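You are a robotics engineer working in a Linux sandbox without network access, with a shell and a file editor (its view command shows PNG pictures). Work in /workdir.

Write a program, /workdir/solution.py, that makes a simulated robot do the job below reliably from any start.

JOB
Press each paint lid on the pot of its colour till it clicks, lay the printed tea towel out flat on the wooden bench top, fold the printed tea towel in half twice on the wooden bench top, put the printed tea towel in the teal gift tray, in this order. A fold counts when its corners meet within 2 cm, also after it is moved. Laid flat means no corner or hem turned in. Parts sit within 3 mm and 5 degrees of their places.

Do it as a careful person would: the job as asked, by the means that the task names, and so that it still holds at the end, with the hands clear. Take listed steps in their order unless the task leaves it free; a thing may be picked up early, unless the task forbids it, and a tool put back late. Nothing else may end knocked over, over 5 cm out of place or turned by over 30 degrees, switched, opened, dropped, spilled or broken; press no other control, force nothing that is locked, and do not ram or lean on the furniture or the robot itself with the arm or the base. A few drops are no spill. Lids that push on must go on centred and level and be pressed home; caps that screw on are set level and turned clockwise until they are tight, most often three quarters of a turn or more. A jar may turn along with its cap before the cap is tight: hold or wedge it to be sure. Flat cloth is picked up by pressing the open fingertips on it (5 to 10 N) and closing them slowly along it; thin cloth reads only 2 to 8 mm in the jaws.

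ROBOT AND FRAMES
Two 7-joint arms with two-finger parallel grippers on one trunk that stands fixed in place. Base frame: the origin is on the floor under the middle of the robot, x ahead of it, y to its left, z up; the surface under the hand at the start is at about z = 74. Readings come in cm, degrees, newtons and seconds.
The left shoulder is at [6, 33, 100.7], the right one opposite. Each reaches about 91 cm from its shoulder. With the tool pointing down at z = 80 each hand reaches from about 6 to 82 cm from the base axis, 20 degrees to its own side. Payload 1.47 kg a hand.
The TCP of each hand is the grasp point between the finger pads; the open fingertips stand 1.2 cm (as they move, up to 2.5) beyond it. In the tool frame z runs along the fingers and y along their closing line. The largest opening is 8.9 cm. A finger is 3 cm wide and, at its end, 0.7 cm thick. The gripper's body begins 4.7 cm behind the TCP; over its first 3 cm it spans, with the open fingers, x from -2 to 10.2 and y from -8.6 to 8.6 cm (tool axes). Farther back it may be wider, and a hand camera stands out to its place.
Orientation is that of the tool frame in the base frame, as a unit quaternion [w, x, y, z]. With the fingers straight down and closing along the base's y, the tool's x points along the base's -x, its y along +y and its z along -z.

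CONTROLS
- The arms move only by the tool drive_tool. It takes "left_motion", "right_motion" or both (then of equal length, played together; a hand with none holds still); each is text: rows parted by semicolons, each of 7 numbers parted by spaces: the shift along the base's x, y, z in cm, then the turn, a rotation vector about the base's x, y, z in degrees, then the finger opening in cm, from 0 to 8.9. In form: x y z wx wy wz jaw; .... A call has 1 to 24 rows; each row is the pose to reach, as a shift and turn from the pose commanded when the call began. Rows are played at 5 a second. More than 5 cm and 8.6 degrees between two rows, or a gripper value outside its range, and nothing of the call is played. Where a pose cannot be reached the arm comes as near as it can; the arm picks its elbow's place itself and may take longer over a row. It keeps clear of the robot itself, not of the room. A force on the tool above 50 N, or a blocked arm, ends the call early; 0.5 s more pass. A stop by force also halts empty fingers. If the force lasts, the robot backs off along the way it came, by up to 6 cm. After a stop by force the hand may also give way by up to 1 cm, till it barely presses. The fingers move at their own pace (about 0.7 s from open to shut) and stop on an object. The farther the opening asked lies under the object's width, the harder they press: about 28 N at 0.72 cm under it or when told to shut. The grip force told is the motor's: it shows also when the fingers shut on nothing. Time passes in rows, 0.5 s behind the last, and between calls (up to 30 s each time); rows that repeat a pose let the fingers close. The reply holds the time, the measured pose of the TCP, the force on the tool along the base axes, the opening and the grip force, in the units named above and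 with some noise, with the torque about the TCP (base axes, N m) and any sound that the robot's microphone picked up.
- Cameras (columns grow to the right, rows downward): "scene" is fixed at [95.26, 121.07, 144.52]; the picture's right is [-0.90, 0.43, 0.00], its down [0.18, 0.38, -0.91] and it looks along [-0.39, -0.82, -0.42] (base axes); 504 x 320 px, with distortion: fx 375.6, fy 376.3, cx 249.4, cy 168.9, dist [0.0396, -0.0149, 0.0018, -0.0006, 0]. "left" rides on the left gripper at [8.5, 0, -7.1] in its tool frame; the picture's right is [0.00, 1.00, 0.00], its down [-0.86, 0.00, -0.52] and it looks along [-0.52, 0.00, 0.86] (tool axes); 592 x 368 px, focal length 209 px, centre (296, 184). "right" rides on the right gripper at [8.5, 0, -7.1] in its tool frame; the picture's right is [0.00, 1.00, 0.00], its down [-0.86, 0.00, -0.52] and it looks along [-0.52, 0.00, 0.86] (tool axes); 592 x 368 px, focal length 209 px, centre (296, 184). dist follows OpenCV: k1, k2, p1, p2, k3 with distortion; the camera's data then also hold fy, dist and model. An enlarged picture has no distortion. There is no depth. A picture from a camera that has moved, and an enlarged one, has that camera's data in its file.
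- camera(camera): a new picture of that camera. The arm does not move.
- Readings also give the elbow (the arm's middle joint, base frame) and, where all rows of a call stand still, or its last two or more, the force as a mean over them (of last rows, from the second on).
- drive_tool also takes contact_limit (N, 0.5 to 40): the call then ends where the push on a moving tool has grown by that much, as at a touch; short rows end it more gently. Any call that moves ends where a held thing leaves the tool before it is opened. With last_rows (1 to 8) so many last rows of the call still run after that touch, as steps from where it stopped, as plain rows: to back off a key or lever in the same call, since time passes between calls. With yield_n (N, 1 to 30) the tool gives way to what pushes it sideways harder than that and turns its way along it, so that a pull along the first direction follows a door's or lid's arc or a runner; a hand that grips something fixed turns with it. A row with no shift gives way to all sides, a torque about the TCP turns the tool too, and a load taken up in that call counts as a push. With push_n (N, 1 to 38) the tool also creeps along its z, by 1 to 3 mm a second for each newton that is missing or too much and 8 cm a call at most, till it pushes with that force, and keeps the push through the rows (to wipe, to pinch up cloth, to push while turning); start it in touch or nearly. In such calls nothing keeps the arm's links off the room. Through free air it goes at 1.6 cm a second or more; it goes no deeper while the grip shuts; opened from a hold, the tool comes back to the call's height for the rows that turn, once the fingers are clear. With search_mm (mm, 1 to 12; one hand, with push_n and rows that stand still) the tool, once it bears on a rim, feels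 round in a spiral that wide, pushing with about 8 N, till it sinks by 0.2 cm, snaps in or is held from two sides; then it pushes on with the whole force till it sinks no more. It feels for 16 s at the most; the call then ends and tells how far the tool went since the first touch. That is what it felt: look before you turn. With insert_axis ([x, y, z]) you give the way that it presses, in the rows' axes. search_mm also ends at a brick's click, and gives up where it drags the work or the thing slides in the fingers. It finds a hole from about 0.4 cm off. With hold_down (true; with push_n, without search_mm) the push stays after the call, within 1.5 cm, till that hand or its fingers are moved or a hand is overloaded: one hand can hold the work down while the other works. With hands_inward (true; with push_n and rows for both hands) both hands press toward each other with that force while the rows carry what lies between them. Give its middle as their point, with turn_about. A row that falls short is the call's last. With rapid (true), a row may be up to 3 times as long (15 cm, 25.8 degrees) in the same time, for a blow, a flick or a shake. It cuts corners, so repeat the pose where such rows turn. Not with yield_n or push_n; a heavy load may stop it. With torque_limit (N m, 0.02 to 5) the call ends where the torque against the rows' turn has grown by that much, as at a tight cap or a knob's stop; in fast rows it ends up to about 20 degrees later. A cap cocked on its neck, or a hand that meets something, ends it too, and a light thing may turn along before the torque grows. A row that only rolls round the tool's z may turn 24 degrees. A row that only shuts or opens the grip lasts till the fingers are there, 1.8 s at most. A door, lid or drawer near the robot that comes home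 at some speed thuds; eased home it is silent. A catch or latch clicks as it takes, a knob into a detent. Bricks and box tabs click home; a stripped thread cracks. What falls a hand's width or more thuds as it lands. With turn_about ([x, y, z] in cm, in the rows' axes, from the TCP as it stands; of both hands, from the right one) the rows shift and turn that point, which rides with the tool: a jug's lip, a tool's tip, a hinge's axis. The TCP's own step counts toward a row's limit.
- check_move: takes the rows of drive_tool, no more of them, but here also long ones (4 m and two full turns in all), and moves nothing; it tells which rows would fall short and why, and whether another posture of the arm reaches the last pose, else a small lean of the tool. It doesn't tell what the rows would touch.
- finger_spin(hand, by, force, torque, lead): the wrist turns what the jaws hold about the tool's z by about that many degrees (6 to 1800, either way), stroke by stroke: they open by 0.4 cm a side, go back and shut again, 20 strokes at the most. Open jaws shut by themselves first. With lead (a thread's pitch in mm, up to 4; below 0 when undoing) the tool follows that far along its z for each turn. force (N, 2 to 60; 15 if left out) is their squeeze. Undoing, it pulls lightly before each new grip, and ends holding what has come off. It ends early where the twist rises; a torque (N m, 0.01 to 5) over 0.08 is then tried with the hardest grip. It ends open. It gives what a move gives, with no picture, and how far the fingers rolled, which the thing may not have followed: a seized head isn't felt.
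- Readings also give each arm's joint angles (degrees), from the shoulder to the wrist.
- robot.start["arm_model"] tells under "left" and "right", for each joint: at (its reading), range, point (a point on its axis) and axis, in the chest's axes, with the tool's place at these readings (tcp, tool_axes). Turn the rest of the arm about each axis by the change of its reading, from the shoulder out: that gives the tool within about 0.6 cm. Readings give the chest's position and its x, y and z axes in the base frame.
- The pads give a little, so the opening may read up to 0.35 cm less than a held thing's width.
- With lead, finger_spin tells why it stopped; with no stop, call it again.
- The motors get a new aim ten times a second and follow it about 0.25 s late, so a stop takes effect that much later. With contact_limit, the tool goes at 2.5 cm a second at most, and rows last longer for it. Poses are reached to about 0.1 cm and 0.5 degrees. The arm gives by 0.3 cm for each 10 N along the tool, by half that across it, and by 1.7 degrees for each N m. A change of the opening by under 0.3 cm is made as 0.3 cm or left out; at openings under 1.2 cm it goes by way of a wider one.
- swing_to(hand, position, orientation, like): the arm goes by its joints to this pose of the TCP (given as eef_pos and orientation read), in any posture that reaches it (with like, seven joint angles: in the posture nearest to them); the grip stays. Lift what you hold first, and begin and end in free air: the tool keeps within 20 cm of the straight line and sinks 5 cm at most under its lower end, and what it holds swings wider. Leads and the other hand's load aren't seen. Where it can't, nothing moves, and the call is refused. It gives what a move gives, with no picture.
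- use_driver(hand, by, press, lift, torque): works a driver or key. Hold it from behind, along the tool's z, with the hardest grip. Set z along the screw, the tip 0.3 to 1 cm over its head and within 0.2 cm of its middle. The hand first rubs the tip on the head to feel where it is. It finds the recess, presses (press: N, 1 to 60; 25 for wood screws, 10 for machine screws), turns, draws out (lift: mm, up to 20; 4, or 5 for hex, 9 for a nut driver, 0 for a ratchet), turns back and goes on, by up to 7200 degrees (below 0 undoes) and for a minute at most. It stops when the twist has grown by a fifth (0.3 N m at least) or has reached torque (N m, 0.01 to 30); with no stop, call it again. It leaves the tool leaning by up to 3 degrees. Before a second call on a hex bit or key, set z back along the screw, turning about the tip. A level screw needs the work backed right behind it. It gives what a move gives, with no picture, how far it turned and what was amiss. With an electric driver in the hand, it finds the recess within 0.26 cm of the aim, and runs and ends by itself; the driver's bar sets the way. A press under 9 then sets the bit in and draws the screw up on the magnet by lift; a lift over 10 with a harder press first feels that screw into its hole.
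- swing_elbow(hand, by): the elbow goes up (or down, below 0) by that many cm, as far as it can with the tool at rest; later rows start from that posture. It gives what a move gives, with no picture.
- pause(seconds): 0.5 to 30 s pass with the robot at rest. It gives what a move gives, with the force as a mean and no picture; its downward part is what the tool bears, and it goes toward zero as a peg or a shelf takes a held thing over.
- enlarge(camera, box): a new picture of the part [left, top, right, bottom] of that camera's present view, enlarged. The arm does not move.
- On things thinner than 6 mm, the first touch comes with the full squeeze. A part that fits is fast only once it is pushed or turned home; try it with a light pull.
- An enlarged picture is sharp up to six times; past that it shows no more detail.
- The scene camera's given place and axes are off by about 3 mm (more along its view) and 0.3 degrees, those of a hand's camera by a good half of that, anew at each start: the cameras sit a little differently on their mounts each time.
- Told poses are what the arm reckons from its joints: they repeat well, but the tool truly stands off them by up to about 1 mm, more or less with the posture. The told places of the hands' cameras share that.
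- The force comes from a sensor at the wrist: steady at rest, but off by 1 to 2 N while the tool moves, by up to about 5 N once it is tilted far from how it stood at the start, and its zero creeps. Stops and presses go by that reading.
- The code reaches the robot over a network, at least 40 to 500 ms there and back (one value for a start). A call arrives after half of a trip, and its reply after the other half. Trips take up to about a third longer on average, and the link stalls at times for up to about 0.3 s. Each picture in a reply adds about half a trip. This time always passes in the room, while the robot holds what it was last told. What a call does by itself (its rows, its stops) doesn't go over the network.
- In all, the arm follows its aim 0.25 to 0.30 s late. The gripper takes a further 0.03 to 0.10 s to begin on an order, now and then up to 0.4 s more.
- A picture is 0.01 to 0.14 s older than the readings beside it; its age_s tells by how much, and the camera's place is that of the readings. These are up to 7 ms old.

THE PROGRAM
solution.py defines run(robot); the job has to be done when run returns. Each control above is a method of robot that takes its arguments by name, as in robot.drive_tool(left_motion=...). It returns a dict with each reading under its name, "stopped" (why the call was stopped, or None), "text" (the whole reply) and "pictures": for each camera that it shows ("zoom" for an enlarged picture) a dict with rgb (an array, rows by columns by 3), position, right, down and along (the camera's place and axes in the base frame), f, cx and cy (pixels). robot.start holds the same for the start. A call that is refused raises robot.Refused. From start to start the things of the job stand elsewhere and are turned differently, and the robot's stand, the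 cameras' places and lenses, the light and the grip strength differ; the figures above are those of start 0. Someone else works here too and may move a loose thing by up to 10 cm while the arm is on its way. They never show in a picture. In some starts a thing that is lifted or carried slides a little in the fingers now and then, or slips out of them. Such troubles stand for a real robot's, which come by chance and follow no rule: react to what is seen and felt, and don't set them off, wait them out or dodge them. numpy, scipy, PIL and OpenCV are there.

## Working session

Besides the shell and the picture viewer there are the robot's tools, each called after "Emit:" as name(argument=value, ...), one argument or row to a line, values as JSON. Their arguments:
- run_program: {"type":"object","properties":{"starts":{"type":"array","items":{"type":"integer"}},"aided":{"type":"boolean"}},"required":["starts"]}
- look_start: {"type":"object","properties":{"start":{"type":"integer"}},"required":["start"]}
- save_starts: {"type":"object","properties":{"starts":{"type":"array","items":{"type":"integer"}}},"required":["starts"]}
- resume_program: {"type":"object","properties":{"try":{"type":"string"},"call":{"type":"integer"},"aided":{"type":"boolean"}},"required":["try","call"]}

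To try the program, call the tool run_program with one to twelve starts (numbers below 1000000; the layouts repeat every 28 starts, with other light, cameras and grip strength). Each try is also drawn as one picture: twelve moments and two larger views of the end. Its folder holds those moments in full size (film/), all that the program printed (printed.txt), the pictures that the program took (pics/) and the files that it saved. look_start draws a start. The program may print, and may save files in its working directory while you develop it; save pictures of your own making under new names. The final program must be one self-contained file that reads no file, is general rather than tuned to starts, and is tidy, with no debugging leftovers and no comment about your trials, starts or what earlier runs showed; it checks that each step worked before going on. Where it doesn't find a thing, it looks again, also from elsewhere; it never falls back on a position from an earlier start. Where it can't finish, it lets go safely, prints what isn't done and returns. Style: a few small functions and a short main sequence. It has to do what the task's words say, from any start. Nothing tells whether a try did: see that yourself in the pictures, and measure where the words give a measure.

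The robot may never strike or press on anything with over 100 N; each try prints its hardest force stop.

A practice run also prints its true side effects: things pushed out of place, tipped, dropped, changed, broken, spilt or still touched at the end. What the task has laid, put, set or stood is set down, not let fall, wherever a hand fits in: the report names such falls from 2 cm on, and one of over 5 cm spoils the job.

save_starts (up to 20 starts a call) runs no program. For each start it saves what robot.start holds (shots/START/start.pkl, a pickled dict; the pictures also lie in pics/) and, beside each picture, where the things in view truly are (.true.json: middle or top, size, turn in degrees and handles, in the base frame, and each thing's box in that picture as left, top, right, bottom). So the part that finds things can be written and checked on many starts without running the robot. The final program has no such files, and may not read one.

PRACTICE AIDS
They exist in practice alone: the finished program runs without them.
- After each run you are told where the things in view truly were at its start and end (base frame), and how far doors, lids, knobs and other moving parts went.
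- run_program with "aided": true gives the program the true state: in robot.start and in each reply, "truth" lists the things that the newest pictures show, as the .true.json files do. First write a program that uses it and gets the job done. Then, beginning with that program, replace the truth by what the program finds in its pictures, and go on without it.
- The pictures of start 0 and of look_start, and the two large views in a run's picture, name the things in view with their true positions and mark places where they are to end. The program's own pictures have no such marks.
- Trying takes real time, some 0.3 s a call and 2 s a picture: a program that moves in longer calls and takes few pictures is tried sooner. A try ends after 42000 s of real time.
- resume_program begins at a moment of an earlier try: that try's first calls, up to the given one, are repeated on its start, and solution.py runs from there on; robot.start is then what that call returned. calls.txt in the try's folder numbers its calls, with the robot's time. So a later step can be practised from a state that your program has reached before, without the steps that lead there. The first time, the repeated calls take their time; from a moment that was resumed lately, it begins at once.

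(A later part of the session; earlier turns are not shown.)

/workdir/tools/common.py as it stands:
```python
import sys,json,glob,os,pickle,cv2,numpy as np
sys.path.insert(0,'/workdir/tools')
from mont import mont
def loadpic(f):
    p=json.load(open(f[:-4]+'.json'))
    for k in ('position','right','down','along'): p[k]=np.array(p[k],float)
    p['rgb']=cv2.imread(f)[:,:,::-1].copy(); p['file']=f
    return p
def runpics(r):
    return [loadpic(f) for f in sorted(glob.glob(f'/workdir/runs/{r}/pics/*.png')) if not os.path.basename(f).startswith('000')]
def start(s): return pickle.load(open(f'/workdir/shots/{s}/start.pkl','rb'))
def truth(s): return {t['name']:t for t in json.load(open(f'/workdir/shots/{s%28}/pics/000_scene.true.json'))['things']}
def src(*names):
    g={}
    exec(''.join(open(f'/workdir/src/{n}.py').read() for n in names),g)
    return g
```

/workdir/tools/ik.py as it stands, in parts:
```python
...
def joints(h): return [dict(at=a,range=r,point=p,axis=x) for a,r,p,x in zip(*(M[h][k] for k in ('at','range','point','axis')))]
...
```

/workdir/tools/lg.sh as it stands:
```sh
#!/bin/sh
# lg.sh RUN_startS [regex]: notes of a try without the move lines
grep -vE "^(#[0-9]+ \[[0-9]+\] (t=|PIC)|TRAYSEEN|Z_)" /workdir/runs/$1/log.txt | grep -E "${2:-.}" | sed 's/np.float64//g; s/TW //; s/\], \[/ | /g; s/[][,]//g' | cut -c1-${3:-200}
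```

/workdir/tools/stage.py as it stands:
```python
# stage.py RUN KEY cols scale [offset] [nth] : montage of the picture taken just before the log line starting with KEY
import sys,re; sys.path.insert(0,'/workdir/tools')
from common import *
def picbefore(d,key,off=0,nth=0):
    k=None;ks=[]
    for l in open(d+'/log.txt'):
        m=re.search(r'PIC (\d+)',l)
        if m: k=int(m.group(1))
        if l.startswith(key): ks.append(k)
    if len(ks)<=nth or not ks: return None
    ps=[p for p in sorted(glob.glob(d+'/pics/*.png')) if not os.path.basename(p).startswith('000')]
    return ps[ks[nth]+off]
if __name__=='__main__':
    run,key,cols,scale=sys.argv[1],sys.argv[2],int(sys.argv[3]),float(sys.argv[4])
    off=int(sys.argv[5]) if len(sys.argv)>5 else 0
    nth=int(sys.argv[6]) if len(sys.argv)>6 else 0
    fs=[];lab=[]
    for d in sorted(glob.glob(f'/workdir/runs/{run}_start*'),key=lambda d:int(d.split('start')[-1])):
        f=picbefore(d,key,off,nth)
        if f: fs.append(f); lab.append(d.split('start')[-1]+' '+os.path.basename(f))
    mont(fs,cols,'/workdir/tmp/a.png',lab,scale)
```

```bash
cd /workdir; cat src/e10.py; cat tools/zm.py tools/im.py; grep -nE "VIEW_flat|PIC|Z_|LAID|TAILS|FOLDED|HUNG|END" runs/022_start88/log.txt | cut -c1-60 | tail -62 | tr '\n' ';' | sed 's/\[\[[^;]*;/;/g'
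```

```text
def C():
    return " ".join("(%.1f %.1f %.1f)" % (c[0], c[1], c[2] - 74) for c in TRUTH["printed tea towel"]["own_corners"])


def let_fall(bot, hands, out):
    bot.play({h: [[*(out * jaw / 2), rise, 0, 0, 0, jaw] for jaw, rise in ((1.3, 0), (2.3, 0.2), (3.4, 0.5), (3.4, 1), (3.4, 5.5))] for h in hands})


def tent1(bot, bench, scene):
    middle, across = scene.points().mean(0), scene.axis(Y)
    carry(bot, abreast(middle, 10, 30, FACING, across), jaw=OPEN)
    stars = {h: min(bench.see(h, middle + SIDE[h] * across * 14, height=0.13).stars, key=lambda s: norm(s - middle - SIDE[h] * across * 14)) for h in HANDS}
    across = unit(stars["left"] - stars["right"])
    log("X STARS", *stars.values(), middle, C())
    bites = {h: Bite(stars[h] + SIDE[h] * across * 1.5, 0 * X, FACING[h] + heading(across) - 90) for h in HANDS}
    held = pinch(bot, bench, bites, 4.0, 0, 0.0)
    zoom(bot, HANDS, "t1")
    span = apart(bot)
    log("X HELD", held, span, [bot.width(h) for h in HANDS], C())
    x, y, H = bench.edge, bench.lane, 22
    carry(bot, abreast(vec(x + 14, y), H + 2, span), abreast(vec(x - 3, y), H + 3, span), abreast(vec(x - 3, y), H - 5, span), step=3.5)
    bot.look("left"); log("X HANG", C())
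    carry(bot, *(abreast(vec(x + a, y), z, span) for a, z in ((H - 5, 5), (H + 2, 2), (H + 4, 0.6))), step=2.5)
    bot.look("left"); log("X DOWN", C())
    let_fall(bot, HANDS, X)
    scene = bench.overview()
    log("X VIEW_t1", C())
    return scene


def main(robot):
    bot = Bot(Spy(robot))
    bench = Bench(bot)
    log("BENCH", bench.edge, bench.lane, TRUTH["wooden bench top"]["top"][0] - 40)
    scene = tent1(bot, bench, bench.overview())
    y = scene.points().mean(0)[1]
    for force, opening, inset in ((7, 4, 1.5), (15, 5.5, 1.0), (3, 5.5, 1.5)):
        carry(bot, over("right", (bench.edge + 5, y), 10), jaw=OPEN)
        s = bench.see("right", vec(bench.edge + 5, y))
        p = s.points(); x = p[abs(p[:, 1] - y) < 2][:, 0].min()
        log("X EDGE", x, C())
        held = pinch(bot, bench, {"right": Bite(vec(x + inset, y), 0 * X, 180)}, opening, 0, 0.13, force)
        carry(bot, over("right", (x + inset + 2.5, y), 6), step=2)
        bot.look("right")
        log("X B", force, opening, inset, bot.width("right"), C())
        carry(bot, over("right", (x + inset, y), 1.5), over("right", (x + inset, y), 0.25), step=1)
        bot.play({"right": [[0, 0, z, 0, 0, 0, j] for z, j in ((0, 2), (0, 3), (0, opening), (0, opening), (4, opening))]})
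    bench.overview(); log("X END", C())


def run(robot):
    try:
        main(robot)
    except Exception:
        log(_tb.format_exc())
# zm.py RUN starts KEY:off:nth,... scale : rows = starts
import sys; sys.path.insert(0,'/workdir/tools')
from stage import *
run,starts,keys,scale=sys.argv[1:5]
ims=[];lab=[]
for s in starts.split(','):
    for k in keys.split(','):
        a=k.split(':'); f=picbefore(f'/workdir/runs/{run}_start{s}',a[0],*map(int,a[1:]))
        im=cv2.imread(f) if f else np.zeros((368,592,3),np.uint8)
        im=cv2.resize(im,(592,368))
        if len(sys.argv)>5:
            l,t,r,b=map(int,sys.argv[5].split(',')); im=im[t:b,l:r]
        ims.append(im); lab.append(s+' '+k)
mont(ims,len(keys.split(',')),'/workdir/tmp/a.png',lab,float(scale))
# im.py cols scale RUN_startS:callnum,callnum[@l,t,r,b] ... -> tmp/a.png
import sys,glob; sys.path.insert(0,'/workdir/tools')
from common import *
ims=[];lab=[]
for a in sys.argv[3:]:
    a,*box=a.split('@'); d,ns=a.split(':')
    for n in ns.split(','):
        f=glob.glob(f'/workdir/runs/{d}/pics/{int(n):03d}_*.png')[0]
        im=cv2.imread(f)
        if box:
            l,t,r,b=map(int,box[0].split(',')); im=im[t:b,l:r]
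        ims.append(im); lab.append(d[4:]+':'+n)
h=max(i.shape[0] for i in ims); w=max(i.shape[1] for i in ims)
ims=[cv2.resize(i,(w,h)) for i in ims]
mont(ims,int(sys.argv[1]),'/workdir/tmp/a.png',lab,float(sys.argv[2]))
112:#87 [2017] PIC 17 right ;113:ENDS 1 3.0 [41.3, 0.72] [31.3, -23.48] TW (30.9 -22.6 0.;120:#93 [2087] PIC 18 left [166, 130, 426, 292] ;121:#94 [2092] PIC 19 right [166, 130, 426, 292] ;122:Z_edge 0.22 0.3;135:#105 [2315] PIC 20 left ;137:#106 [2318] PIC 21 right ;138:VIEW_flat 2 True 90.0 1.04 [([30.6, 1.7], np.float64(0.0;140:#108 [2332] PIC 22 left ;141:#109 [2334] PIC 23 right ;142:ENDS 1 3.0 [30.51, 1.34] [32.2, -33.07] TW (81.1 -30.9 0;149:#115 [2426] PIC 24 left [166, 130, 426, 292] ;150:#116 [2431] PIC 25 right [166, 130, 426, 292] ;151:Z_edge 0.3 0.3;154:#118 [2506] PIC 26 scene ;158:#121 [2595] PIC 27 left ;159:#122 [2600] PIC 28 right ;160:TAILS [32.2, -14.6] [32.1, 1.96] [32.1, -32.36] 34.53 TW;163:#125 [2659] PIC 29 left [166, 130, 426, 292] ;164:#126 [2664] PIC 30 right [166, 130, 426, 292] ;165:Z_down 0.3 0.3;169:#129 [2698] PIC 31 left ;170:#130 [2700] PIC 32 right ;171:#131 [2701] PIC 33 left [166, 130, 426, 292] ;172:#132 [2702] PIC 34 right [166, 130, 426, 292] ;173:Z_laid 8.88 8.88;174:LAID [32.3, 1.96] [31.1, -32.76] TW (30.8 -32.2 0.1) (32;176:#134 [2715] PIC 35 left ;178:#135 [2718] PIC 36 right ;179:FOLDED [37.8, 25.4] 881.92 TW (30.8 -32.2 0.1) (32.2 2.2;181:#137 [2729] PIC 37 left ;182:#138 [2731] PIC 38 right ;183:ENDS 2 3.2 [55.0, 2.92] [31.87, 2.32] TW (30.8 -32.2 0.1;191:#145 [2874] PIC 39 left ;192:#146 [2879] PIC 40 right ;194:#147 [2884] PIC 41 left [166, 130, 426, 292] ;195:#148 [2889] PIC 42 right [166, 130, 426, 292] ;196:Z_edge 0.33 0.41;199:#150 [2989] PIC 43 scene ;202:#152 [3071] PIC 44 left ;203:#153 [3077] PIC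 45 right ;204:TAILS [32.2, -8.59] [31.3, 2.68] [32.3, -21.56] 23.14 TW;207:#156 [3130] PIC 46 left [166, 130, 426, 292] ;208:#157 [3134] PIC 47 right [166, 130, 426, 292] ;209:Z_down 0.33 0.41;213:#160 [3162] PIC 48 left ;214:#161 [3164] PIC 49 right ;215:#162 [3165] PIC 50 left [166, 130, 426, 292] ;216:#163 [3165] PIC 51 right [166, 130, 426, 292] ;217:Z_laid 8.84 8.88;218:LAID [30.87, 2.49] [32.5, -22.59] TW (32.4 -21.4 0.3) (3;220:#165 [3173] PIC 52 left ;222:#166 [3175] PIC 53 right ;223:FOLDED [18.04, 26.42] 445.8 TW (32.4 -21.4 0.3) (33.2 -2;233:#174 [3313] PIC 54 left [166, 130, 426, 292] ;234:#175 [3316] PIC 55 right [166, 130, 426, 292] ;235:Z_spine 0.41 0.89;239:#178 [3400] PIC 56 scene ;240:HUNG TW (24.5 14.5 3.6) (25.1 15.1 7.0) (23.9 13.1 7.1) ;242:#180 [3463] PIC 57 left ;246:#183 [3506] PIC 58 left ;247:END TW (30.0 13.3 1.0) (33.3 14.0 0.8) (32.6 12.2 2.2) (;
```

```bash
cd /workdir && python tools/zm.py 022 88,91,111 Z_down:0:0,Z_laid:0:0,Z_down:0:1,Z_laid:0:1 0.75
```

```text
(no output)
```

View /workdir/tmp/a.png

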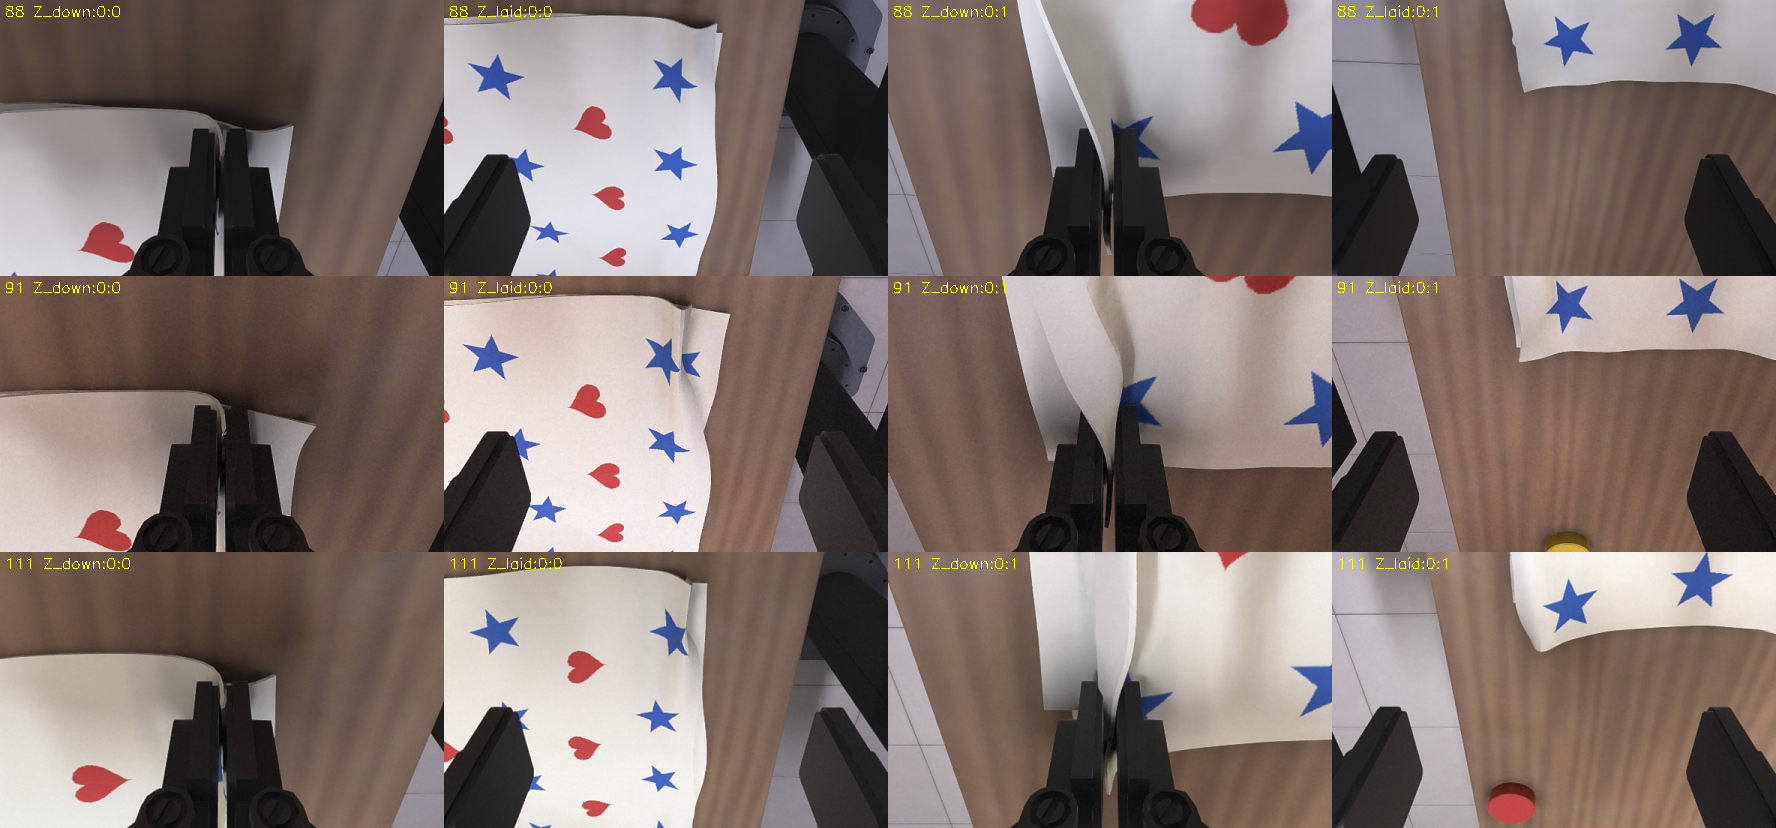

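```bash
cd /workdir && for s in 85 88 91 104 109 111; do echo == $s; tools/lg.sh 022_start$s "FOLDED|QUARTER|SPINEHELD|HUNG|DOWN|END |PRESS" 170 | tail -7; done; sed -n '/^def draw_over/,/^def let_go/p' src_021/cloth.py; head -12 src_021/cloth.py; sed -n '/^def release/,/^def grip_spots/p' src_021/cloth.py; python tools/zm.py 022 85,88,91,109,111 Z_spine:1:0,Z_spine:0:0,HUNG:0:0 0.7
```

```text
== 85
DOWN 36.84 1.19 37.78 -17.4 (36.9 -18.9 0.1) (37.7 -17.6 1.0) (37.8 -18.4 1.5) (35.6 -17.4 0.6) xy 2.4 xyz 2.6 open 0.26 top 2.8
FOLDED 18.45 25.32 436.24 (36.9 -19.1 0.1) (36.8 -17.1 0.8) (36.6 -18.2 1.5) (35.6 -17.6 0.5) xy 2.0 xyz 2.1 open 0.26 top 2.6
QUARTER 48.63 -5.8 16.96 4.01
PRESS 1.8 2.6
SPINEHELD 0.35 1.12 (36.1 -19.1 0.1) (36.3 -16.3 0.7) (36.0 -17.4 1.5) (34.7 -17.6 0.8) xy 2.8 xyz 2.9 open 0.22 top 5.4
HUNG (32.1 15.0 3.4) (29.3 15.9 6.6) (29.4 16.7 5.5) (30.3 16.8 3.3) xy 3.2 xyz 4.3 open 0.06 top 22.3
DOWN (35.1 14.8 0.5) (37.4 15.6 1.8) (36.6 16.7 1.8) (34.8 16.4 1.5) xy 2.7 xyz 2.8 open 0.24 top 4.8
== 88
FOLDED 18.04 26.42 445.8 (32.4 -21.4 0.3) (33.2 -20.2 0.4) (33.0 -21.4 2.7) (32.5 -21.0 0.1) xy 1.4 xyz 2.7 open 0.25 top 3.6
QUARTER 44.45 -8.9 16.96 3.49
PRESS 3.1 2.1
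SPINEHELD 0.41 0.89 (31.9 -22.0 0.3) (32.6 -20.7 0.4) (32.9 -22.0 2.4) (32.0 -21.6 0.1) xy 1.5 xyz 2.5 open 0.21 top 5.6
HUNG (24.5 14.5 3.6) (25.1 15.1 7.0) (23.9 13.1 7.1) (25.7 15.1 3.1) xy 2.7 xyz 4.8 open 0.08 top 22.4
DOWN (30.0 13.3 1.0) (33.3 14.0 0.8) (32.6 12.2 2.1) (29.8 14.1 0.6) xy 3.5 xyz 3.7 open 0.24 top 4.7
END (30.0 13.3 1.0) (33.3 14.0 0.8) (32.6 12.2 2.2) (29.8 14.1 0.6) xy 3.5 xyz 3.7 open 0.27 top 3.1
== 91
FOLDED 18.04 26.22 444.2 (33.0 -32.6 0.3) (35.0 -31.9 0.5) (33.4 -32.3 2.6) (33.3 -32.0 0.2) xy 2.1 xyz 2.7 open 0.25 top 3.0
QUARTER 45.77 -20.21 16.84 0.97
PRESS 2.0 1.8
SPINEHELD 0.34 1.25 (32.5 -32.7 0.3) (34.5 -31.9 0.6) (33.0 -32.2 2.4) (32.8 -32.1 0.2) xy 2.2 xyz 2.4 open 0.21 top 5.6
HUNG (28.1 -0.1 3.5) (28.0 0.6 5.7) (26.6 -0.3 6.1) (28.5 1.0 3.3) xy 2.3 xyz 3.6 open 0.07 top 22.4
DOWN (31.7 -0.4 0.9) (33.3 -0.1 1.0) (33.9 -0.6 2.3) (31.7 0.6 0.7) xy 2.5 xyz 3.0 open 0.23 top 4.9
END (31.7 -0.4 0.9) (33.3 -0.1 1.0) (33.9 -0.6 2.3) (31.7 0.6 0.7) xy 2.5 xyz 3.0 open 0.26 top 3.1
== 104
FOLDED 18.42 26.09 438.72 (32.2 -16.1 0.4) (34.5 -14.4 0.5) (31.7 -14.9 0.4) (29.9 -13.0 0.6) xy 4.8 xyz 4.8 open 0.26 top 3.4
QUARTER 43.53 -2.86 16.86 1.33
PRESS 1.6 2.5
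SPINEHELD 0.44 0.73 (32.2 -16.3 0.6) (34.7 -14.7 0.6) (31.9 -15.3 0.6) (29.9 -13.3 0.8) xy 5.0 xyz 5.0 open 0.21 top 5.6
HUNG (20.5 18.0 6.9) (19.8 19.3 9.2) (20.6 18.7 7.2) (20.3 21.0 4.8) xy 3.0 xyz 4.7 open 0.06 top 22.5
DOWN (27.7 17.1 1.0) (29.2 18.1 0.8) (27.5 18.2 0.9) (25.4 20.6 1.0) xy 4.5 xyz 4.6 open 0.23 top 4.8
END (27.7 17.1 1.0) (29.2 18.1 0.8) (27.5 18.2 0.9) (25.4 20.6 1.0) xy 4.5 xyz 4.6 open 0.26 top 2.8
== 109
FOLDED 19.39 27.65 488.96 (36.7 -8.0 1.9) (37.6 -6.5 0.1) (36.5 -7.7 0.6) (37.3 -6.3 0.4) xy 1.8 xyz 2.5 open 0.28 top 2.3
QUARTER 46.88 5.29 18.06 5.91
PRESS 2.2 2.7
SPINEHELD 0.44 1.04 (35.5 -7.6 1.6) (34.9 -6.0 0.1) (33.7 -7.0 0.4) (35.5 -7.0 0.3) xy 1.9 xyz 2.3 open 0.23 top 5.4
HUNG (30.1 25.8 6.8) (34.9 29.8 2.4) (29.7 45.3 -3.4) (30.3 43.6 -2.6) xy 19.5 xyz 22.0 open 0.11 top 22.2
DOWN (38.5 25.2 1.2) (35.5 33.6 1.2) (29.9 45.4 -0.3) (30.4 43.6 1.3) xy 22.0 xyz 22.0 open 0.25 top 4.7
END (38.9 24.7 1.2) (36.3 33.2 1.2) (31.1 45.4 0.1) (31.7 43.5 1.4) xy 22.1 xyz 22.1 open 0.28 top 4.6
== 111
FOLDED 18.14 26.55 448.64 (37.1 -19.1 0.1) (37.1 -19.9 0.7) (36.8 -18.9 0.4) (36.1 -17.6 0.3) xy 2.5 xyz 2.5 open 0.26 top 2.4
QUARTER 48.71 -6.73 16.99 3.01
PRESS 1.6 2.4
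SPINEHELD 0.38 0.53 (36.6 -19.2 0.1) (36.9 -19.8 0.3) (36.4 -19.0 0.5) (35.7 -17.8 0.4) xy 2.3 xyz 2.3 open 0.22 top 5.6
HUNG (29.4 17.0 3.6) (28.0 14.9 7.4) (28.5 16.1 5.4) (28.6 18.1 4.5) xy 3.3 xyz 4.6 open 0.06 top 22.3
DOWN (33.9 16.3 0.7) (36.6 14.1 0.5) (34.8 15.5 0.8) (34.6 17.3 0.7) xy 3.8 xyz 3.8 open 0.24 top 4.8
END (33.9 16.3 0.7) (36.6 14.1 0.5) (34.8 15.5 0.8) (34.6 17.3 0.7) xy 3.8 xyz 3.8 open 0.27 top 2.5
def draw_over(bot, rim, across, wall, floor, distance):
    """Hangs the folded towel before a rim that stands as high as wall, draws it over that and lets it go that far behind it."""
    way, radius = right_of(across), HANG - 2.4
    path = [(-3, wall + HANG + 2.5), (-3, wall + radius), *(toward(a) * radius + (0, wall) for a in (90, 60, 30)),
            (distance - 1, floor + 4.2), (distance, floor + 3), (distance, floor + V["release"])]
    stations = [abreast(rim + way * ahead, height, RIDGE, IN_FILE, across, leaning(-20 * way)) for ahead, height in path]
    carry(bot, stations[0], step=3.5)
    bot.look("scene"); log("HUNG", TW())
    carry(bot, *stations[1:], step=2.5)
    bot.look("left"); log("DOWN", TW())
    bot.play({h: [[*(way * jaw / 2), rise, 0, 0, 0, jaw] for jaw, rise in ((1.4, 0), (2, 0.2), (2.8, 0.5), (2.8, 1.5), (2.8, 3), (2.8, 6))] for h in HANDS})


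def fold_across(bot, bench, corners):
    """Lifts the towel by its middle line, so that the halves hang together, and lays it down on the bench."""
    middle, way = take_ridge(bot, bench, corners)
    start, rim = middle - 5 * way, vec(bench.edge, min(bench.lane + 6, bench.tray[1] - 33))
    carry(bot, in_file(start, HANG + 2.5, way), step=2.5)
    bot.look("scene"); log("UP", TW())
    carry(bot, *(abreast(start + (rim + 3 * X - start) * k * k, HANG + 2.5, RIDGE, IN_FILE, toward(90 * k + heading(way) * (1 - k))) for k in np.linspace(0.2, 1, 5)), step=3.5)
    draw_over(bot, rim, Y, -1, 0, HANG + 4)


def put_in_tray(bot, bench, scene):
    across = scene.axis(Y)
    way = right_of(across)
    near, far = np.percentile(scene.points() @ way, (2, 98))
    middle = across * np.percentile(scene.points() @ across, (2, 98)).mean() + way * (near + 14)
    log("QUARTER", middle, far - near, heading(way))
    held = pinch(bot, bench, {h: Bite(middle + SIDE[h] * across * RIDGE / 2, way, IN_FILE[h] + heading(way)) for h in HANDS}, 5, 0.3, 0.15, 3)
    zoom(bot, HANDS, "spine")
    log("SPINEHELD", *[bot.width(h) for h in HANDS], TW())
    if not held:
        raise Setback("the fingers did not get the folded towel")
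    carry(bot, *(abreast(middle - way * back, height, RIDGE, IN_FILE, across) for back, height in ((3, 9), (8, HANG), (9, HANG + 7))), step=3)
    rim = bench.tray - right_of(bench.tray_way) * TRAY_SIZE[0] / 2
    draw_over(bot, rim, bench.tray_way, TRAY_HEIGHT, 0.4, HANG + 2.4)


def let_go(bot, bench):


X, Y = np.eye(2)
FACING = {"left": 270.0, "right": 90.0}
CROSSWISE = {"left": 180.0, "right": 90.0}
IN_FILE = {"left": 270.0, "right": 270.0}
BITES, GAP, HEM, INSET, LAYER = (3.0, 3.4, 3.8), 1.2, 2.1, 1.5, 0.13
SPAN, LOOSE_INSET = SHORT - 2 * INSET, 2.5
PLEAT, RIDGE, HANG = 7.0, 20.4, 14.8
Bite = collections.namedtuple("Bite", "xy out yaw")


def release(bot, out):
    """Opens outward, so that the hem between the fingers falls that way, and pats it flat with the inner finger."""
    rows = {}
    for h in HANDS:
        way, back = rotation(bot.pose(h)).apply([[0, 1, 0], [0, 0, -1]])
        way, back = way * np.sign(way[:2] @ out), back if back[0] < 0 else vec(0, 0, 1)
        steps = (1.3, 0, 0), (2.3, 0, 0.5), (3.4, 0, 0.9), (3.4, 0, 0.9), (2.4, 1, 0.8), (1.4, 2, 0.2), (1.4, 2, 0), (1.4, 2, 1), (1.4, 2, 5.5)
        rows[h] = [[*(way * jaw / 2 + vec(*out, 0) * ahead + back * max(rise, -way[2] * jaw)), 0, 0, 0, jaw] for jaw, ahead, rise in steps]
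    bot.play(rows)


def grip_spots(bench, scene, hand):
```

View /workdir/tmp/a.png

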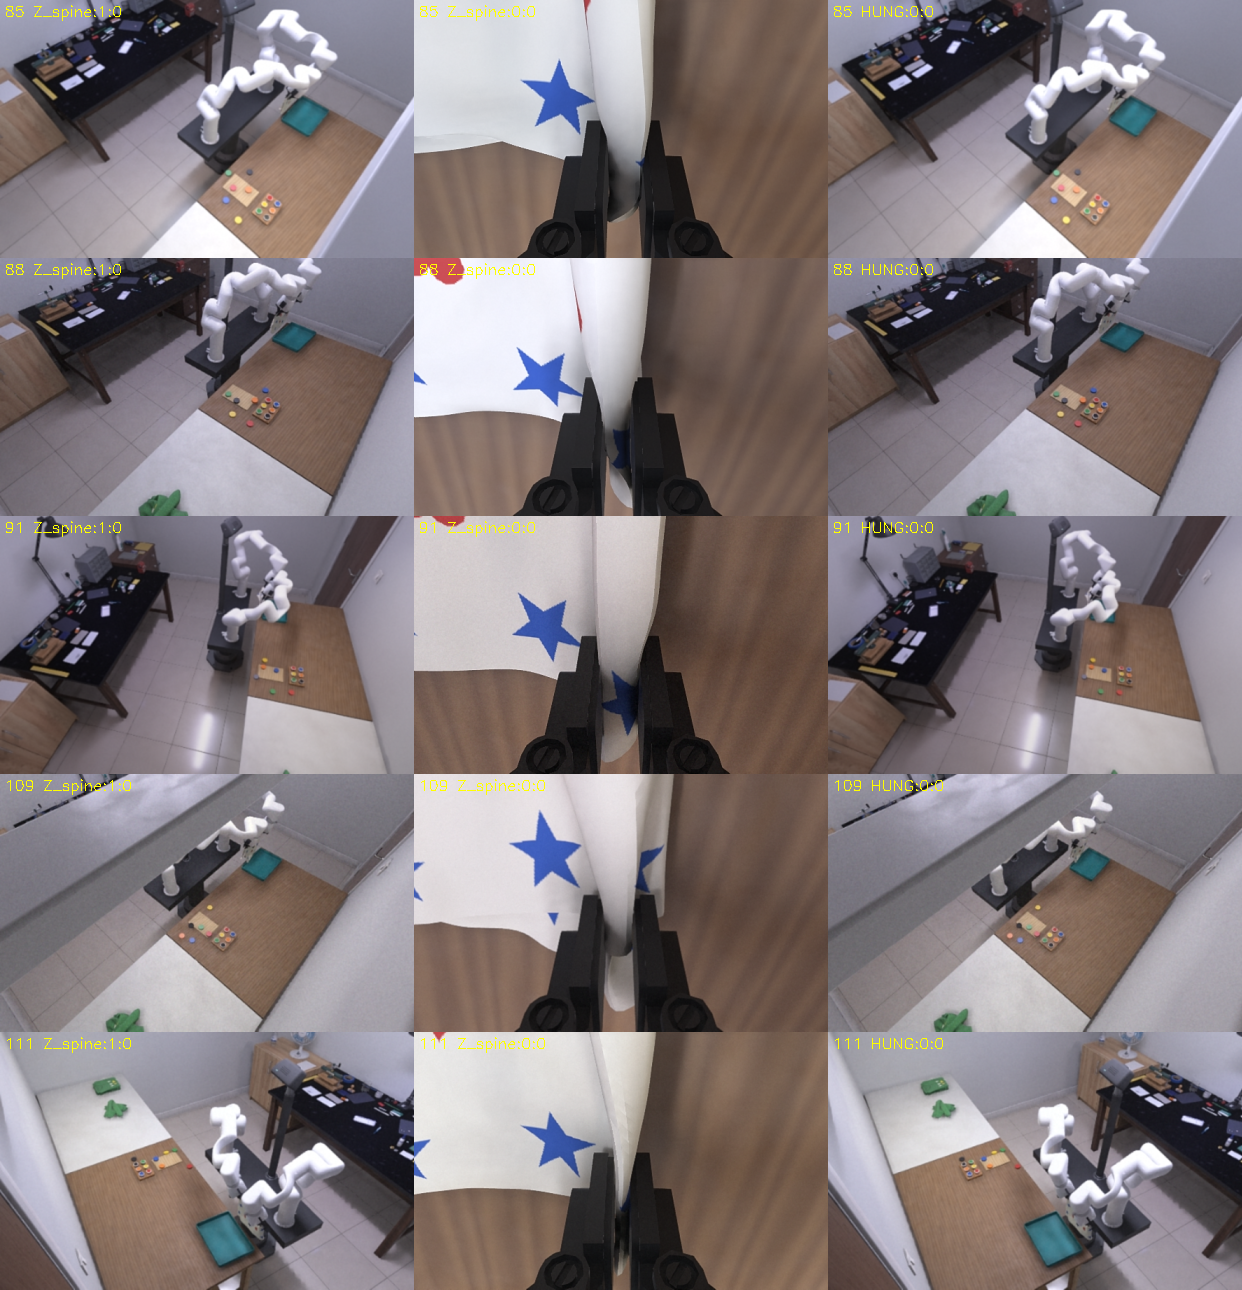

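```bash
cd /workdir && for d in runs/020* runs/021_start{30,43,57,60,76,81}; do echo == $d; tools/lg.sh $(basename $d) "QUARTER|SPINEHELD|HUNG|END " 170 | tail -4; done; grep -n "X " runs/014*/log.txt | head -8 | cut -c1-170; for s in 85 104 111; do grep -B1 "VIEW_flat 1" runs/022_start$s/log.txt | cut -c1-30; tail -2 runs/022_start$s/log.txt | head -1 | cut -c1-30; done
```

```text
== runs/020_start24
QUARTER 39.78 -4.68 17.89 -4.24
SPINEHELD 0.52 1.04 (27.0 8.1 0.1) (25.9 8.0 0.5) (26.7 8.3 0.6) (29.2 6.4 0.3) xy 3.7 xyz 3.7 open 0.23 top 5.9
HUNG (21.7 40.4 5.6) (19.1 40.0 5.8) (19.3 40.6 7.0) (21.0 39.6 6.7) xy 2.6 xyz 2.8 open 0.07 top 23.6
END (27.4 40.7 0.5) (27.0 40.3 1.4) (27.8 40.8 1.5) (28.9 38.8 0.7) xy 2.4 xyz 2.5 open 0.27 top 3.7
== runs/021_start30
QUARTER 39.4 -15.83 18.0 -0.0
SPINEHELD 0.97 0.84 (27.4 -2.2 1.3) (26.4 -4.1 1.7) (23.7 -7.2 0.1) (26.7 -5.1 0.3) xy 6.2 xyz 6.3 open 0.24 top 5.6
HUNG (23.9 30.3 7.6) (19.3 28.1 7.7) (20.5 25.4 4.8) (22.5 27.6 7.7) xy 6.0 xyz 6.6 open 0.07 top 23.4
END (30.6 31.0 1.9) (29.3 28.4 2.0) (26.7 25.3 0.8) (30.0 28.2 0.7) xy 6.9 xyz 7.0 open 0.28 top 3.3
== runs/021_start43
QUARTER 46.56 6.53 17.03 -8.13
SPINEHELD 0.28 1.04 (33.7 21.3 0.7) (35.8 20.5 1.9) (33.9 19.1 0.6) (32.6 19.2 0.4) xy 3.5 xyz 3.8 open 0.24 top 4.5
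HUNG (26.8 55.8 5.0) (25.7 53.4 6.1) (28.0 17.5 0.3) (32.6 17.9 0.1) xy 38.3 xyz 38.7 open 0.14 top 22.6
END (32.8 55.2 1.1) (33.8 52.8 2.2) (26.1 20.7 0.3) (33.5 19.0 0.1) xy 36.2 xyz 36.2 open 0.34 top 6.9
== runs/021_start57
QUARTER 50.6 -5.2 17.4 -0.0
SPINEHELD 0.92 1.12 (37.1 7.0 0.1) (36.0 5.1 2.2) (36.4 7.5 0.1) (35.4 5.6 0.1) xy 2.4 xyz 3.2 open 0.24 top 4.9
HUNG (31.7 38.1 4.7) (29.9 37.0 6.1) (33.6 20.7 0.6) (34.8 20.8 0.5) xy 17.6 xyz 18.1 open 0.11 top 22.8
END (36.6 38.9 0.5) (36.7 37.1 2.1) (31.0 20.4 -0.3) (34.6 20.8 0.5) xy 19.3 xyz 19.3 open 0.29 top 5.2
== runs/021_start60
QUARTER 46.14 -8.16 16.98 -0.62
SPINEHELD 0.43 0.43 (32.7 5.5 0.1) (33.0 2.0 2.6) (32.6 2.6 1.1) (32.0 3.1 1.3) xy 3.5 xyz 4.3 open 0.22 top 5.2
HUNG (28.6 37.6 4.6) (23.6 36.2 7.8) (25.8 35.8 6.6) (25.8 36.0 5.1) xy 5.2 xyz 6.1 open 0.07 top 23.0
END (33.2 38.1 0.5) (34.7 35.3 2.8) (34.2 35.4 1.2) (33.1 35.8 2.1) xy 3.2 xyz 3.9 open 0.26 top 3.6
== runs/021_start76
QUARTER 39.6 -2.46 18.6 -0.0
SPINEHELD 1.37 0.39 (27.1 10.8 0.1) (26.6 8.0 2.0) (23.7 6.4 0.1) (26.4 9.2 0.4) xy 5.6 xyz 5.6 open 0.24 top 5.6
HUNG (22.6 44.2 7.5) (19.1 41.3 8.1) (20.9 40.1 4.8) (22.0 42.9 7.4) xy 4.5 xyz 5.2 open 0.07 top 23.5
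END (28.4 44.2 0.5) (28.3 41.1 2.4) (25.3 39.6 0.5) (28.1 42.7 0.9) xy 5.5 xyz 5.5 open 0.27 top 2.5
== runs/021_start81
QUARTER 49.0 4.54 18.2 -0.0
SPINEHELD 0.48 0.76 (37.2 18.8 0.2) (35.9 16.7 1.4) (33.5 14.3 0.1) (36.2 16.8 0.1) xy 5.8 xyz 5.8 open 0.23 top 5.8
HUNG (28.6 51.8 8.4) (26.9 49.0 8.1) (27.7 46.7 5.4) (29.2 48.5 7.7) xy 5.2 xyz 6.0 open 0.08 top 23.8
END (38.7 51.8 1.5) (37.5 49.3 2.0) (35.3 47.1 0.5) (37.8 49.1 0.5) xy 5.8 xyz 5.9 open 0.28 top 3.0
12:X STARS [50.9, 4.89] [51.27, -24.56] [50.47, -10.05] (74.7 -27.9 1.5) (74.5 6.6 1.6) (26.7 7.0 1.1) (26.9 -27.1 1.1)
21:X HELD True 32.53 [0.23, 0.32] (73.0 -28.2 1.4) (72.8 6.8 1.6) (28.7 6.8 1.1) (29.2 -27.2 1.1)
24:X HANG (19.1 -29.7 -5.5) (19.2 5.4 -5.9) (16.4 6.3 -5.5) (17.3 -27.7 -5.9)
27:X DOWN (25.3 -29.6 0.1) (24.7 5.6 0.1) (25.4 6.4 0.9) (25.5 -27.6 1.3)
33:X VIEW_t1 (25.3 -29.6 0.1) (24.6 5.6 0.1) (25.4 6.4 0.9) (25.4 -27.6 1.3)
36:X EDGE 23.7 (25.3 -29.6 0.1) (24.6 5.6 0.1) (25.4 6.4 0.9) (25.4 -27.6 1.3)
44:X B 7 4 1.5 0.23 (24.9 -28.9 0.1) (24.4 5.1 0.1) (24.1 2.5 1.1) (24.6 -24.0 1.1)
49:X EDGE 23.2 (24.9 -29.0 0.1) (24.5 5.5 0.1) (24.3 3.2 1.5) (24.3 -25.2 1.2)
#58 [1447] PIC 10 right [[35.4
VIEW_flat 1 True 90.0 1.06 [([
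#143 [2695] t=246.8  l n=1 [49
#58 [1361] PIC 10 right [[26.5
VIEW_flat 1 True 90.0 1.04 [([
#148 [2723] PIC 51 left [[27.7
#60 [1443] PIC 10 right [[35.5
VIEW_flat 1 True 90.0 1.04 [([
#137 [2608] PIC 47 left [[33.9
```

```bash
cd /workdir && grep -n -B7 -m1 "SETBACK a hand fell" runs/022_start107/log.txt | cut -c1-330; echo; grep -n -B4 -m1 "SETBACK a hand fell" runs/022_start85/log.txt | cut -c1-330;  echo; grep -n -B3 -m1 "SETBACK a hand fell" runs/022_start86/log.txt | cut -c1-330; echo; grep -n -B3 -m1 "SETBACK a hand fell" runs/022_start99/log.txt | cut -c1-330; echo; grep -n -B3 -m1 "SETBACK a hand fell" runs/022_start108/log.txt | cut -c1-330; echo; grep -n -B3 -m1 "SETBACK a hand fell" runs/022_start102/log.txt | cut -c1-330; grep -c "fell short" runs/021*/log.txt; cat tools/ik.py | head -70
```

```text
101-#82 [1579] t=157.9  l n=1 [45.78, 14.11, 101.02, 179.66, -0.11, 0.0] F[-0.5, -4.2, 0.1] w0.39 j7=22 | r n=1 [45.82, -15.18, 101.04, 270.08, 0.0, -0.16] F[0.2, 4.1, -0.5] w0.25 j7=-64 |   
102-NOTE U29.7/4.2/-0.08
103-#83 [1632] t=161.8  l n=12 [26.86, 12.58, 123.91, 90.4, 0.0, -0.16] F[-0.3, -1.2, -0.2] w0.28 j7=-54 | r n=12 [26.95, -17.52, 123.93, 270.0, -0.16, -0.32] F[-0.1, 1.0, -0.4] w0.25 j7=-51 |   
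104-#84 [1730] t=168.0  l n=21 [76.15, 12.29, 78.07, 89.84, 7.87, -2.2] F[-0.3, 0.0, -0.2] w0.28 j7=-70 | r n=21 [76.03, -17.28, 77.99, 270.0, 6.0, 1.78] F[-0.4, 0.5, 0.2] w0.25 j7=-83 |   
105-#85 [1775] t=170.8  l n=6 [82.15, 12.41, 74.78, 89.92, 19.29, -5.31] F[-0.7, -0.6, 0.9] w0.28 j7=-71 | r n=6 [82.2, -17.24, 74.85, 270.16, 15.77, 3.27] F[-0.2, 1.1, 0.1] w0.25 j7=-84 |   
106-#86 [1799] t=172.8  l n=9 [84.5, 12.57, 75.19, 90.08, 19.3, -5.28] F[-0.3, 0.4, 0.0] w1.37 j7=-74 | r n=9 [84.11, -17.36, 75.78, 270.08, 15.68, 3.02] F[-0.2, 0.2, 0.5] w1.40 j7=-81 |   ['right hand out of reach, approached as far as the arm can: row 6 (row 6: the arm is stretched; short by 1.0 cm and 0.0 degrees)']
107-#87 [1813] t=174.6  l n=23 [82.52, 13.26, 77.86, 95.91, 17.93, -4.86] F[-0.4, 0.5, 0.0] w8.88 j7=-69 | r n=23 [81.85, -16.69, 79.04, 254.27, 14.34, 2.94] F[-0.3, 0.3, 0.4] w8.88 j7=-66 |   ['left hand out of reach, approached as far as the arm can: row 2 (row 2: joint 4 at its end (1 is at the shoulder); short by 1.3 cm and 
108:SETBACK a hand fell short ['flatten', 'overview', 'carry']

178-#131 [2606] PIC 46 left [[35.1, 14.8, 74.5], [37.4, 15.6, 75.8], [36.6, 16.7, 75.8], [34.8, 16.4, 75.5]] 0.24 78.8
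179-DOWN TW (35.1 14.8 0.5) (37.4 15.6 1.8) (36.6 16.7 1.8) (34.8 16.4 1.5) xy 2.7 xyz 2.8 open 0.24 top 4.8
180-#132 [2639] t=233.3  l n=6 [50.83, 38.21, 82.2, 271.65, -19.95, -0.69] F[0.4, 0.4, -0.2] w2.75 j7=90 | r n=6 [51.15, 17.47, 82.42, 271.49, -20.25, 7.98] F[0.0, 0.0, 0.0] w2.75 j7=-52 |   
181-#133 [2645] t=235.1  l n=12 [49.75, 36.79, 84.52, 271.47, -16.73, -0.54] F[0.2, 0.4, -0.1] w8.88 j7=90 | r n=12 [51.33, 14.57, 83.87, 262.84, -18.49, 6.87] F[0.0, 0.2, -0.1] w8.88 j7=-40 |   ['right hand out of reach, approached as far as the arm can: row 2 (row 2: joint 4 at its end (1 is at the shoulder); short by 2.8 cm a
182:SETBACK a hand fell short ['carry']

208-#166 [3118] PIC 29 right [[74.0, -6.4, 74.1], [74.5, -39.6, 74.1], [24.9, -35.6, 74.1], [34.7, -1.8, 74.8]] 0.84 76.2
209-ENDS 1 3.0 [33.83, -2.07] [24.98, -35.77] TW (74.0 -6.4 0.1) (74.5 -39.6 0.1) (24.9 -35.6 0.1) (34.7 -1.8 0.8) xy 57.1 xyz 57.1 open 0.84 top 2.2
210-#167 [3124] t=339.9  l n=4 [34.09, -4.72, 77.59, 255.3, 1.64, -0.62] F[-0.8, 0.7, -0.4] w4.16 j7=140 | r n=4 [26.52, -33.57, 78.39, 75.3, 1.77, -0.23] F[-0.4, -0.1, -0.2] w4.16 j7=81 |   ["right hand out of reach, approached as far as the arm can: row 3 (row 3: the arm would meet the robot's body; short by 0.8 cm and 0.0 deg
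211:SETBACK a hand fell short ['flatten', 'take_edge', 'pinch', 'carry']

255-#199 [4212] PIC 40 right [[65.0, 18.7, 81.1], [37.7, 10.4, 75.5], [60.3, -22.7, 75.3], [40.9, -15.5, 75.0]] 0.49 81.1
256-EARS [37.4, 10.89] 28.35 [([37.2, 11.2], np.float64(0.0), 1)] [2.7, 28.3, 41.7, 41.8] [29.6, 1.6, 40.7, 26.6]
257-#200 [4237] t=436.4  r n=8 [40.58, 5.85, 88.22, 189.64, 0.44, -1.11] F[-0.3, 0.1, -0.1] w4.16 j7=42 |   ['right hand out of reach, approached as far as the arm can: row 3 (row 3: the arm would meet the other arm; short by 0.8 cm and 1.0 degrees)']
258:SETBACK a hand fell short ['flatten', 'take_ear', 'take_corner', 'pinch', 'carry']

215-#172 [4091] PIC 29 right [[31.3, -3.3, 74.1], [61.0, 8.1, 78.7], [36.9, -19.2, 74.4], [63.7, -32.5, 76.3]] 0.5 80.3
216-EARS [31.2, -3.55] 30.82 [([31.1, -2.9], np.float64(0.0), -6), ([36.5, -19.2], np.float64(0.0), -64)] [30.9, 1.3, 35.8, 40.8] [0.3, 32.3, 16.7, 43.6]
217-#173 [4107] t=380.0  r n=7 [34.72, -6.09, 87.12, 190.1, 0.56, -1.1] F[-0.5, 0.5, 0.3] w4.24 j7=31 |   ['right hand out of reach, approached as far as the arm can: row 3 (row 3: the arm would meet the other arm; short by 1.9 cm and 2.0 degrees)']
218:SETBACK a hand fell short ['flatten', 'take_ear', 'take_corner', 'pinch', 'carry']

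297-#232 [4482] t=472.1  r n=7 [68.98, -4.51, 74.41, 155.29, 0.09, -0.14] F[-0.3, -0.5, 4.4] w0.31 j7=72 |   
298-#233 [4495] t=473.1  r n=2 [68.94, -4.52, 76.44, 155.4, 0.06, -0.25] F[0.0, 0.2, -0.2] w0.28 j7=72 |   
299-#234 [4519] t=474.5  r n=20 [68.94, -4.51, 88.5, 178.85, 1.61, 1.02] F[0.1, 0.6, -0.2] w0.28 j7=48 |   ['right hand out of reach, approached as far as the arm can: row 4 (row 4: joint 1 at its end (1 is at the shoulder); short by 0.5 cm and 1.0 degrees)']
300:SETBACK a hand fell short ['flatten', 'take_diagonal', 'trail', 'carry']
runs/021_start23/log.txt:0
runs/021_start30/log.txt:0
runs/021_start41/log.txt:0
runs/021_start43/log.txt:0
runs/021_start52/log.txt:0
runs/021_start55/log.txt:0
runs/021_start57/log.txt:0
runs/021_start60/log.txt:0
runs/021_start63/log.txt:0
runs/021_start74/log.txt:0
runs/021_start76/log.txt:0
runs/021_start81/log.txt:0
import sys; sys.path.insert(0,'/workdir/tools')
from common import *
from scipy.spatial.transform import Rotation as Rot
from scipy.optimize import least_squares
G=src('base')
S=start(0); M=S['arm_model']
def joints(h): return [dict(at=a,range=r,point=p,axis=x) for a,r,p,x in zip(*(M[h][k] for k in ('at','range','point','axis')))]
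def fk(h,q):
    R=np.eye(3); t=np.zeros(3)
    for j,a in zip(joints(h),q):
        r=Rot.from_rotvec(np.array(j['axis'])*(a-j['at']),degrees=True).as_matrix(); p=np.array(j['point'])
        t=t+R@(p-r@p); R=R@r
    return R@np.array(M[h]['tcp'])+t+[0,0,100.73], R@np.array(M[h]['tool_axes']).T
def ik(h,p,q0=None):
    J=joints(h); lo,hi=np.array([j['range'] for j in J]).T
    q0=np.clip(q0 if q0 is not None else [0,0,0,110,0,70,0],lo+1,hi-1); T=G['tcp'](p); Rg=G['rotation'](p).as_matrix()
    def f(q):
        t,R=fk(h,q); return np.r_[t-T,20*Rot.from_matrix(R@Rg.T).as_rotvec(),1e-4*(q-q0)]
    r=least_squares(f,q0,bounds=(lo,hi),max_nfev=60); return r.x,np.linalg.norm(r.fun[:6])
if __name__=='__main__':
    print([j['range'] for j in joints('right')])
    for z in (74,85,100,115):
        for lean in (0,15,-15):
            print(z,lean,[(r,round(ik('right',G['pose']((6+r,-33),z,180,(lean,0)))[1],1)) for r in (10,13,16,19,22,25,28)])
```

```bash
cd /workdir && sed -n '107p;109,113p' runs/022_start107/log.txt | cut -c1-900; sed -n '181p' runs/022_start85/log.txt | cut -c150-900; python tools/ik.py | head -1; python - <<'E'
import sys; sys.path.insert(0,'tools')
from ik import *
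for j in joints('left'): print(j)
print(M['left']['tcp'])
E
grep -h -o "row [0-9]*: [^;]*;" runs/02[12]*/log.txt | sed 's/row [0-9]*: //' | sort | uniq -c; sed -n 100,104p runs/022_start107/calls.txt | cut -c1-300; grep -n "swing_to" -r src/*.py | head
```

```text
#87 [1813] t=174.6  l n=23 [82.52, 13.26, 77.86, 95.91, 17.93, -4.86] F[-0.4, 0.5, 0.0] w8.88 j7=-69 | r n=23 [81.85, -16.69, 79.04, 254.27, 14.34, 2.94] F[-0.3, 0.3, 0.4] w8.88 j7=-66 |   ['left hand out of reach, approached as far as the arm can: row 2 (row 2: joint 4 at its end (1 is at the shoulder); short by 1.3 cm and 2.0 degrees)']
#88 [1816] t=175.9  l n=1 [82.52, 13.25, 77.87, 95.91, 17.93, -4.86] F[-0.4, 0.5, 0.2] w3.95 j7=-69 | r n=1 [81.86, -16.69, 79.03, 254.27, 14.34, 2.94] F[-0.3, 0.4, 0.4] w4.03 j7=-66 |   
#89 [1819] t=177.2  l n=6 [82.75, 13.22, 80.09, 95.92, 18.61, -4.99] F[-0.8, 0.6, 0.0] w3.95 j7=-69 | r n=6 [81.89, -16.62, 82.0, 254.23, 16.54, 3.29] F[-0.1, -0.4, -0.1] w4.03 j7=-66 |   ['left hand out of reach, approached as far as the arm can: row 1 (row 1: joint 4 at its end (1 is at the shoulder); short by 1.1 cm and 1.0 degrees)']
#90 [1823] t=178.8  l n=21 [82.6, 13.29, 80.36, 96.58, 18.47, -4.89] F[-0.4, 0.5, -0.1] w8.88 j7=-69 | r n=21 [80.82, -16.33, 83.48, 246.77, 15.7, 3.33] F[-0.4, 0.0, 0.2] w8.88 j7=-59 |   ['left hand out of reach, approached as far as the arm can: row 1 (row 1: joint 4 at its end (1 is at the shoulder); short by 2.2 cm and 4.0 degrees)']
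SETBACK a hand fell short ['flatten', 'overview', 'carry']
#91 [1826] t=180.1  l n=1 [82.6, 13.29, 80.36, 96.58, 18.47, -4.89] F[-0.6, 0.6, -0.1] w4.00 j7=-69 | r n=1 [80.83, -16.34, 83.46, 246.77, 15.7, 3.33] F[-0.4, 0.1, 0.2] w4.00 j7=-59 |   
 6.87] F[0.0, 0.2, -0.1] w8.88 j7=-40 |   ['right hand out of reach, approached as far as the arm can: row 2 (row 2: joint 4 at its end (1 is at the shoulder); short by 2.8 cm and 7.0 degrees)']
[[-175.0, 175.0], [-116.0, 118.0], [-175.0, 175.0], [-3.0, 181.0], [-175.0, 175.0], [-95.0, 178.0], [-175.0, 175.0]]
{'at': 28.35, 'range': [-175.0, 175.0], 'point': [6.0, 33.0, 0.0], 'axis': [0.0, 0.0, -1.0]}
{'at': -3.34, 'range': [-116.0, 118.0], 'point': [6.0, 33.0, 0.0], 'axis': [0.4749, 0.88, 0.0]}
{'at': 2.57, 'range': [-175.0, 175.0], 'point': [4.5, 33.81, 29.25], 'axis': [0.0512, -0.0277, -0.9983]}
{'at': 114.79, 'range': [-3.0, 181.0], 'point': [8.99, 31.12, 29.56], 'axis': [0.5139, 0.8578, 0.0026]}
{'at': 0.15, 'range': [-175.0, 175.0], 'point': [38.78, 13.29, 24.24], 'axis': [-0.7989, 0.4775, 0.3658]}
{'at': 68.55, 'range': [-95.0, 178.0], 'point': [38.78, 13.29, 24.24], 'axis': [0.5131, 0.8584, 0.0001]}
{'at': -149.14, 'range': [-175.0, 175.0], 'point': [45.3, 9.39, 14.54], 'axis': [0.0001, -0.0002, 1.0]}
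[45.3, 9.4, -0.44]
      4 joint 1 at its end (1 is at the shoulder);
     16 joint 4 at its end (1 is at the shoulder);
     37 the arm is stretched;
      2 the arm would meet the other arm;
      3 the arm would meet the robot's body;
```

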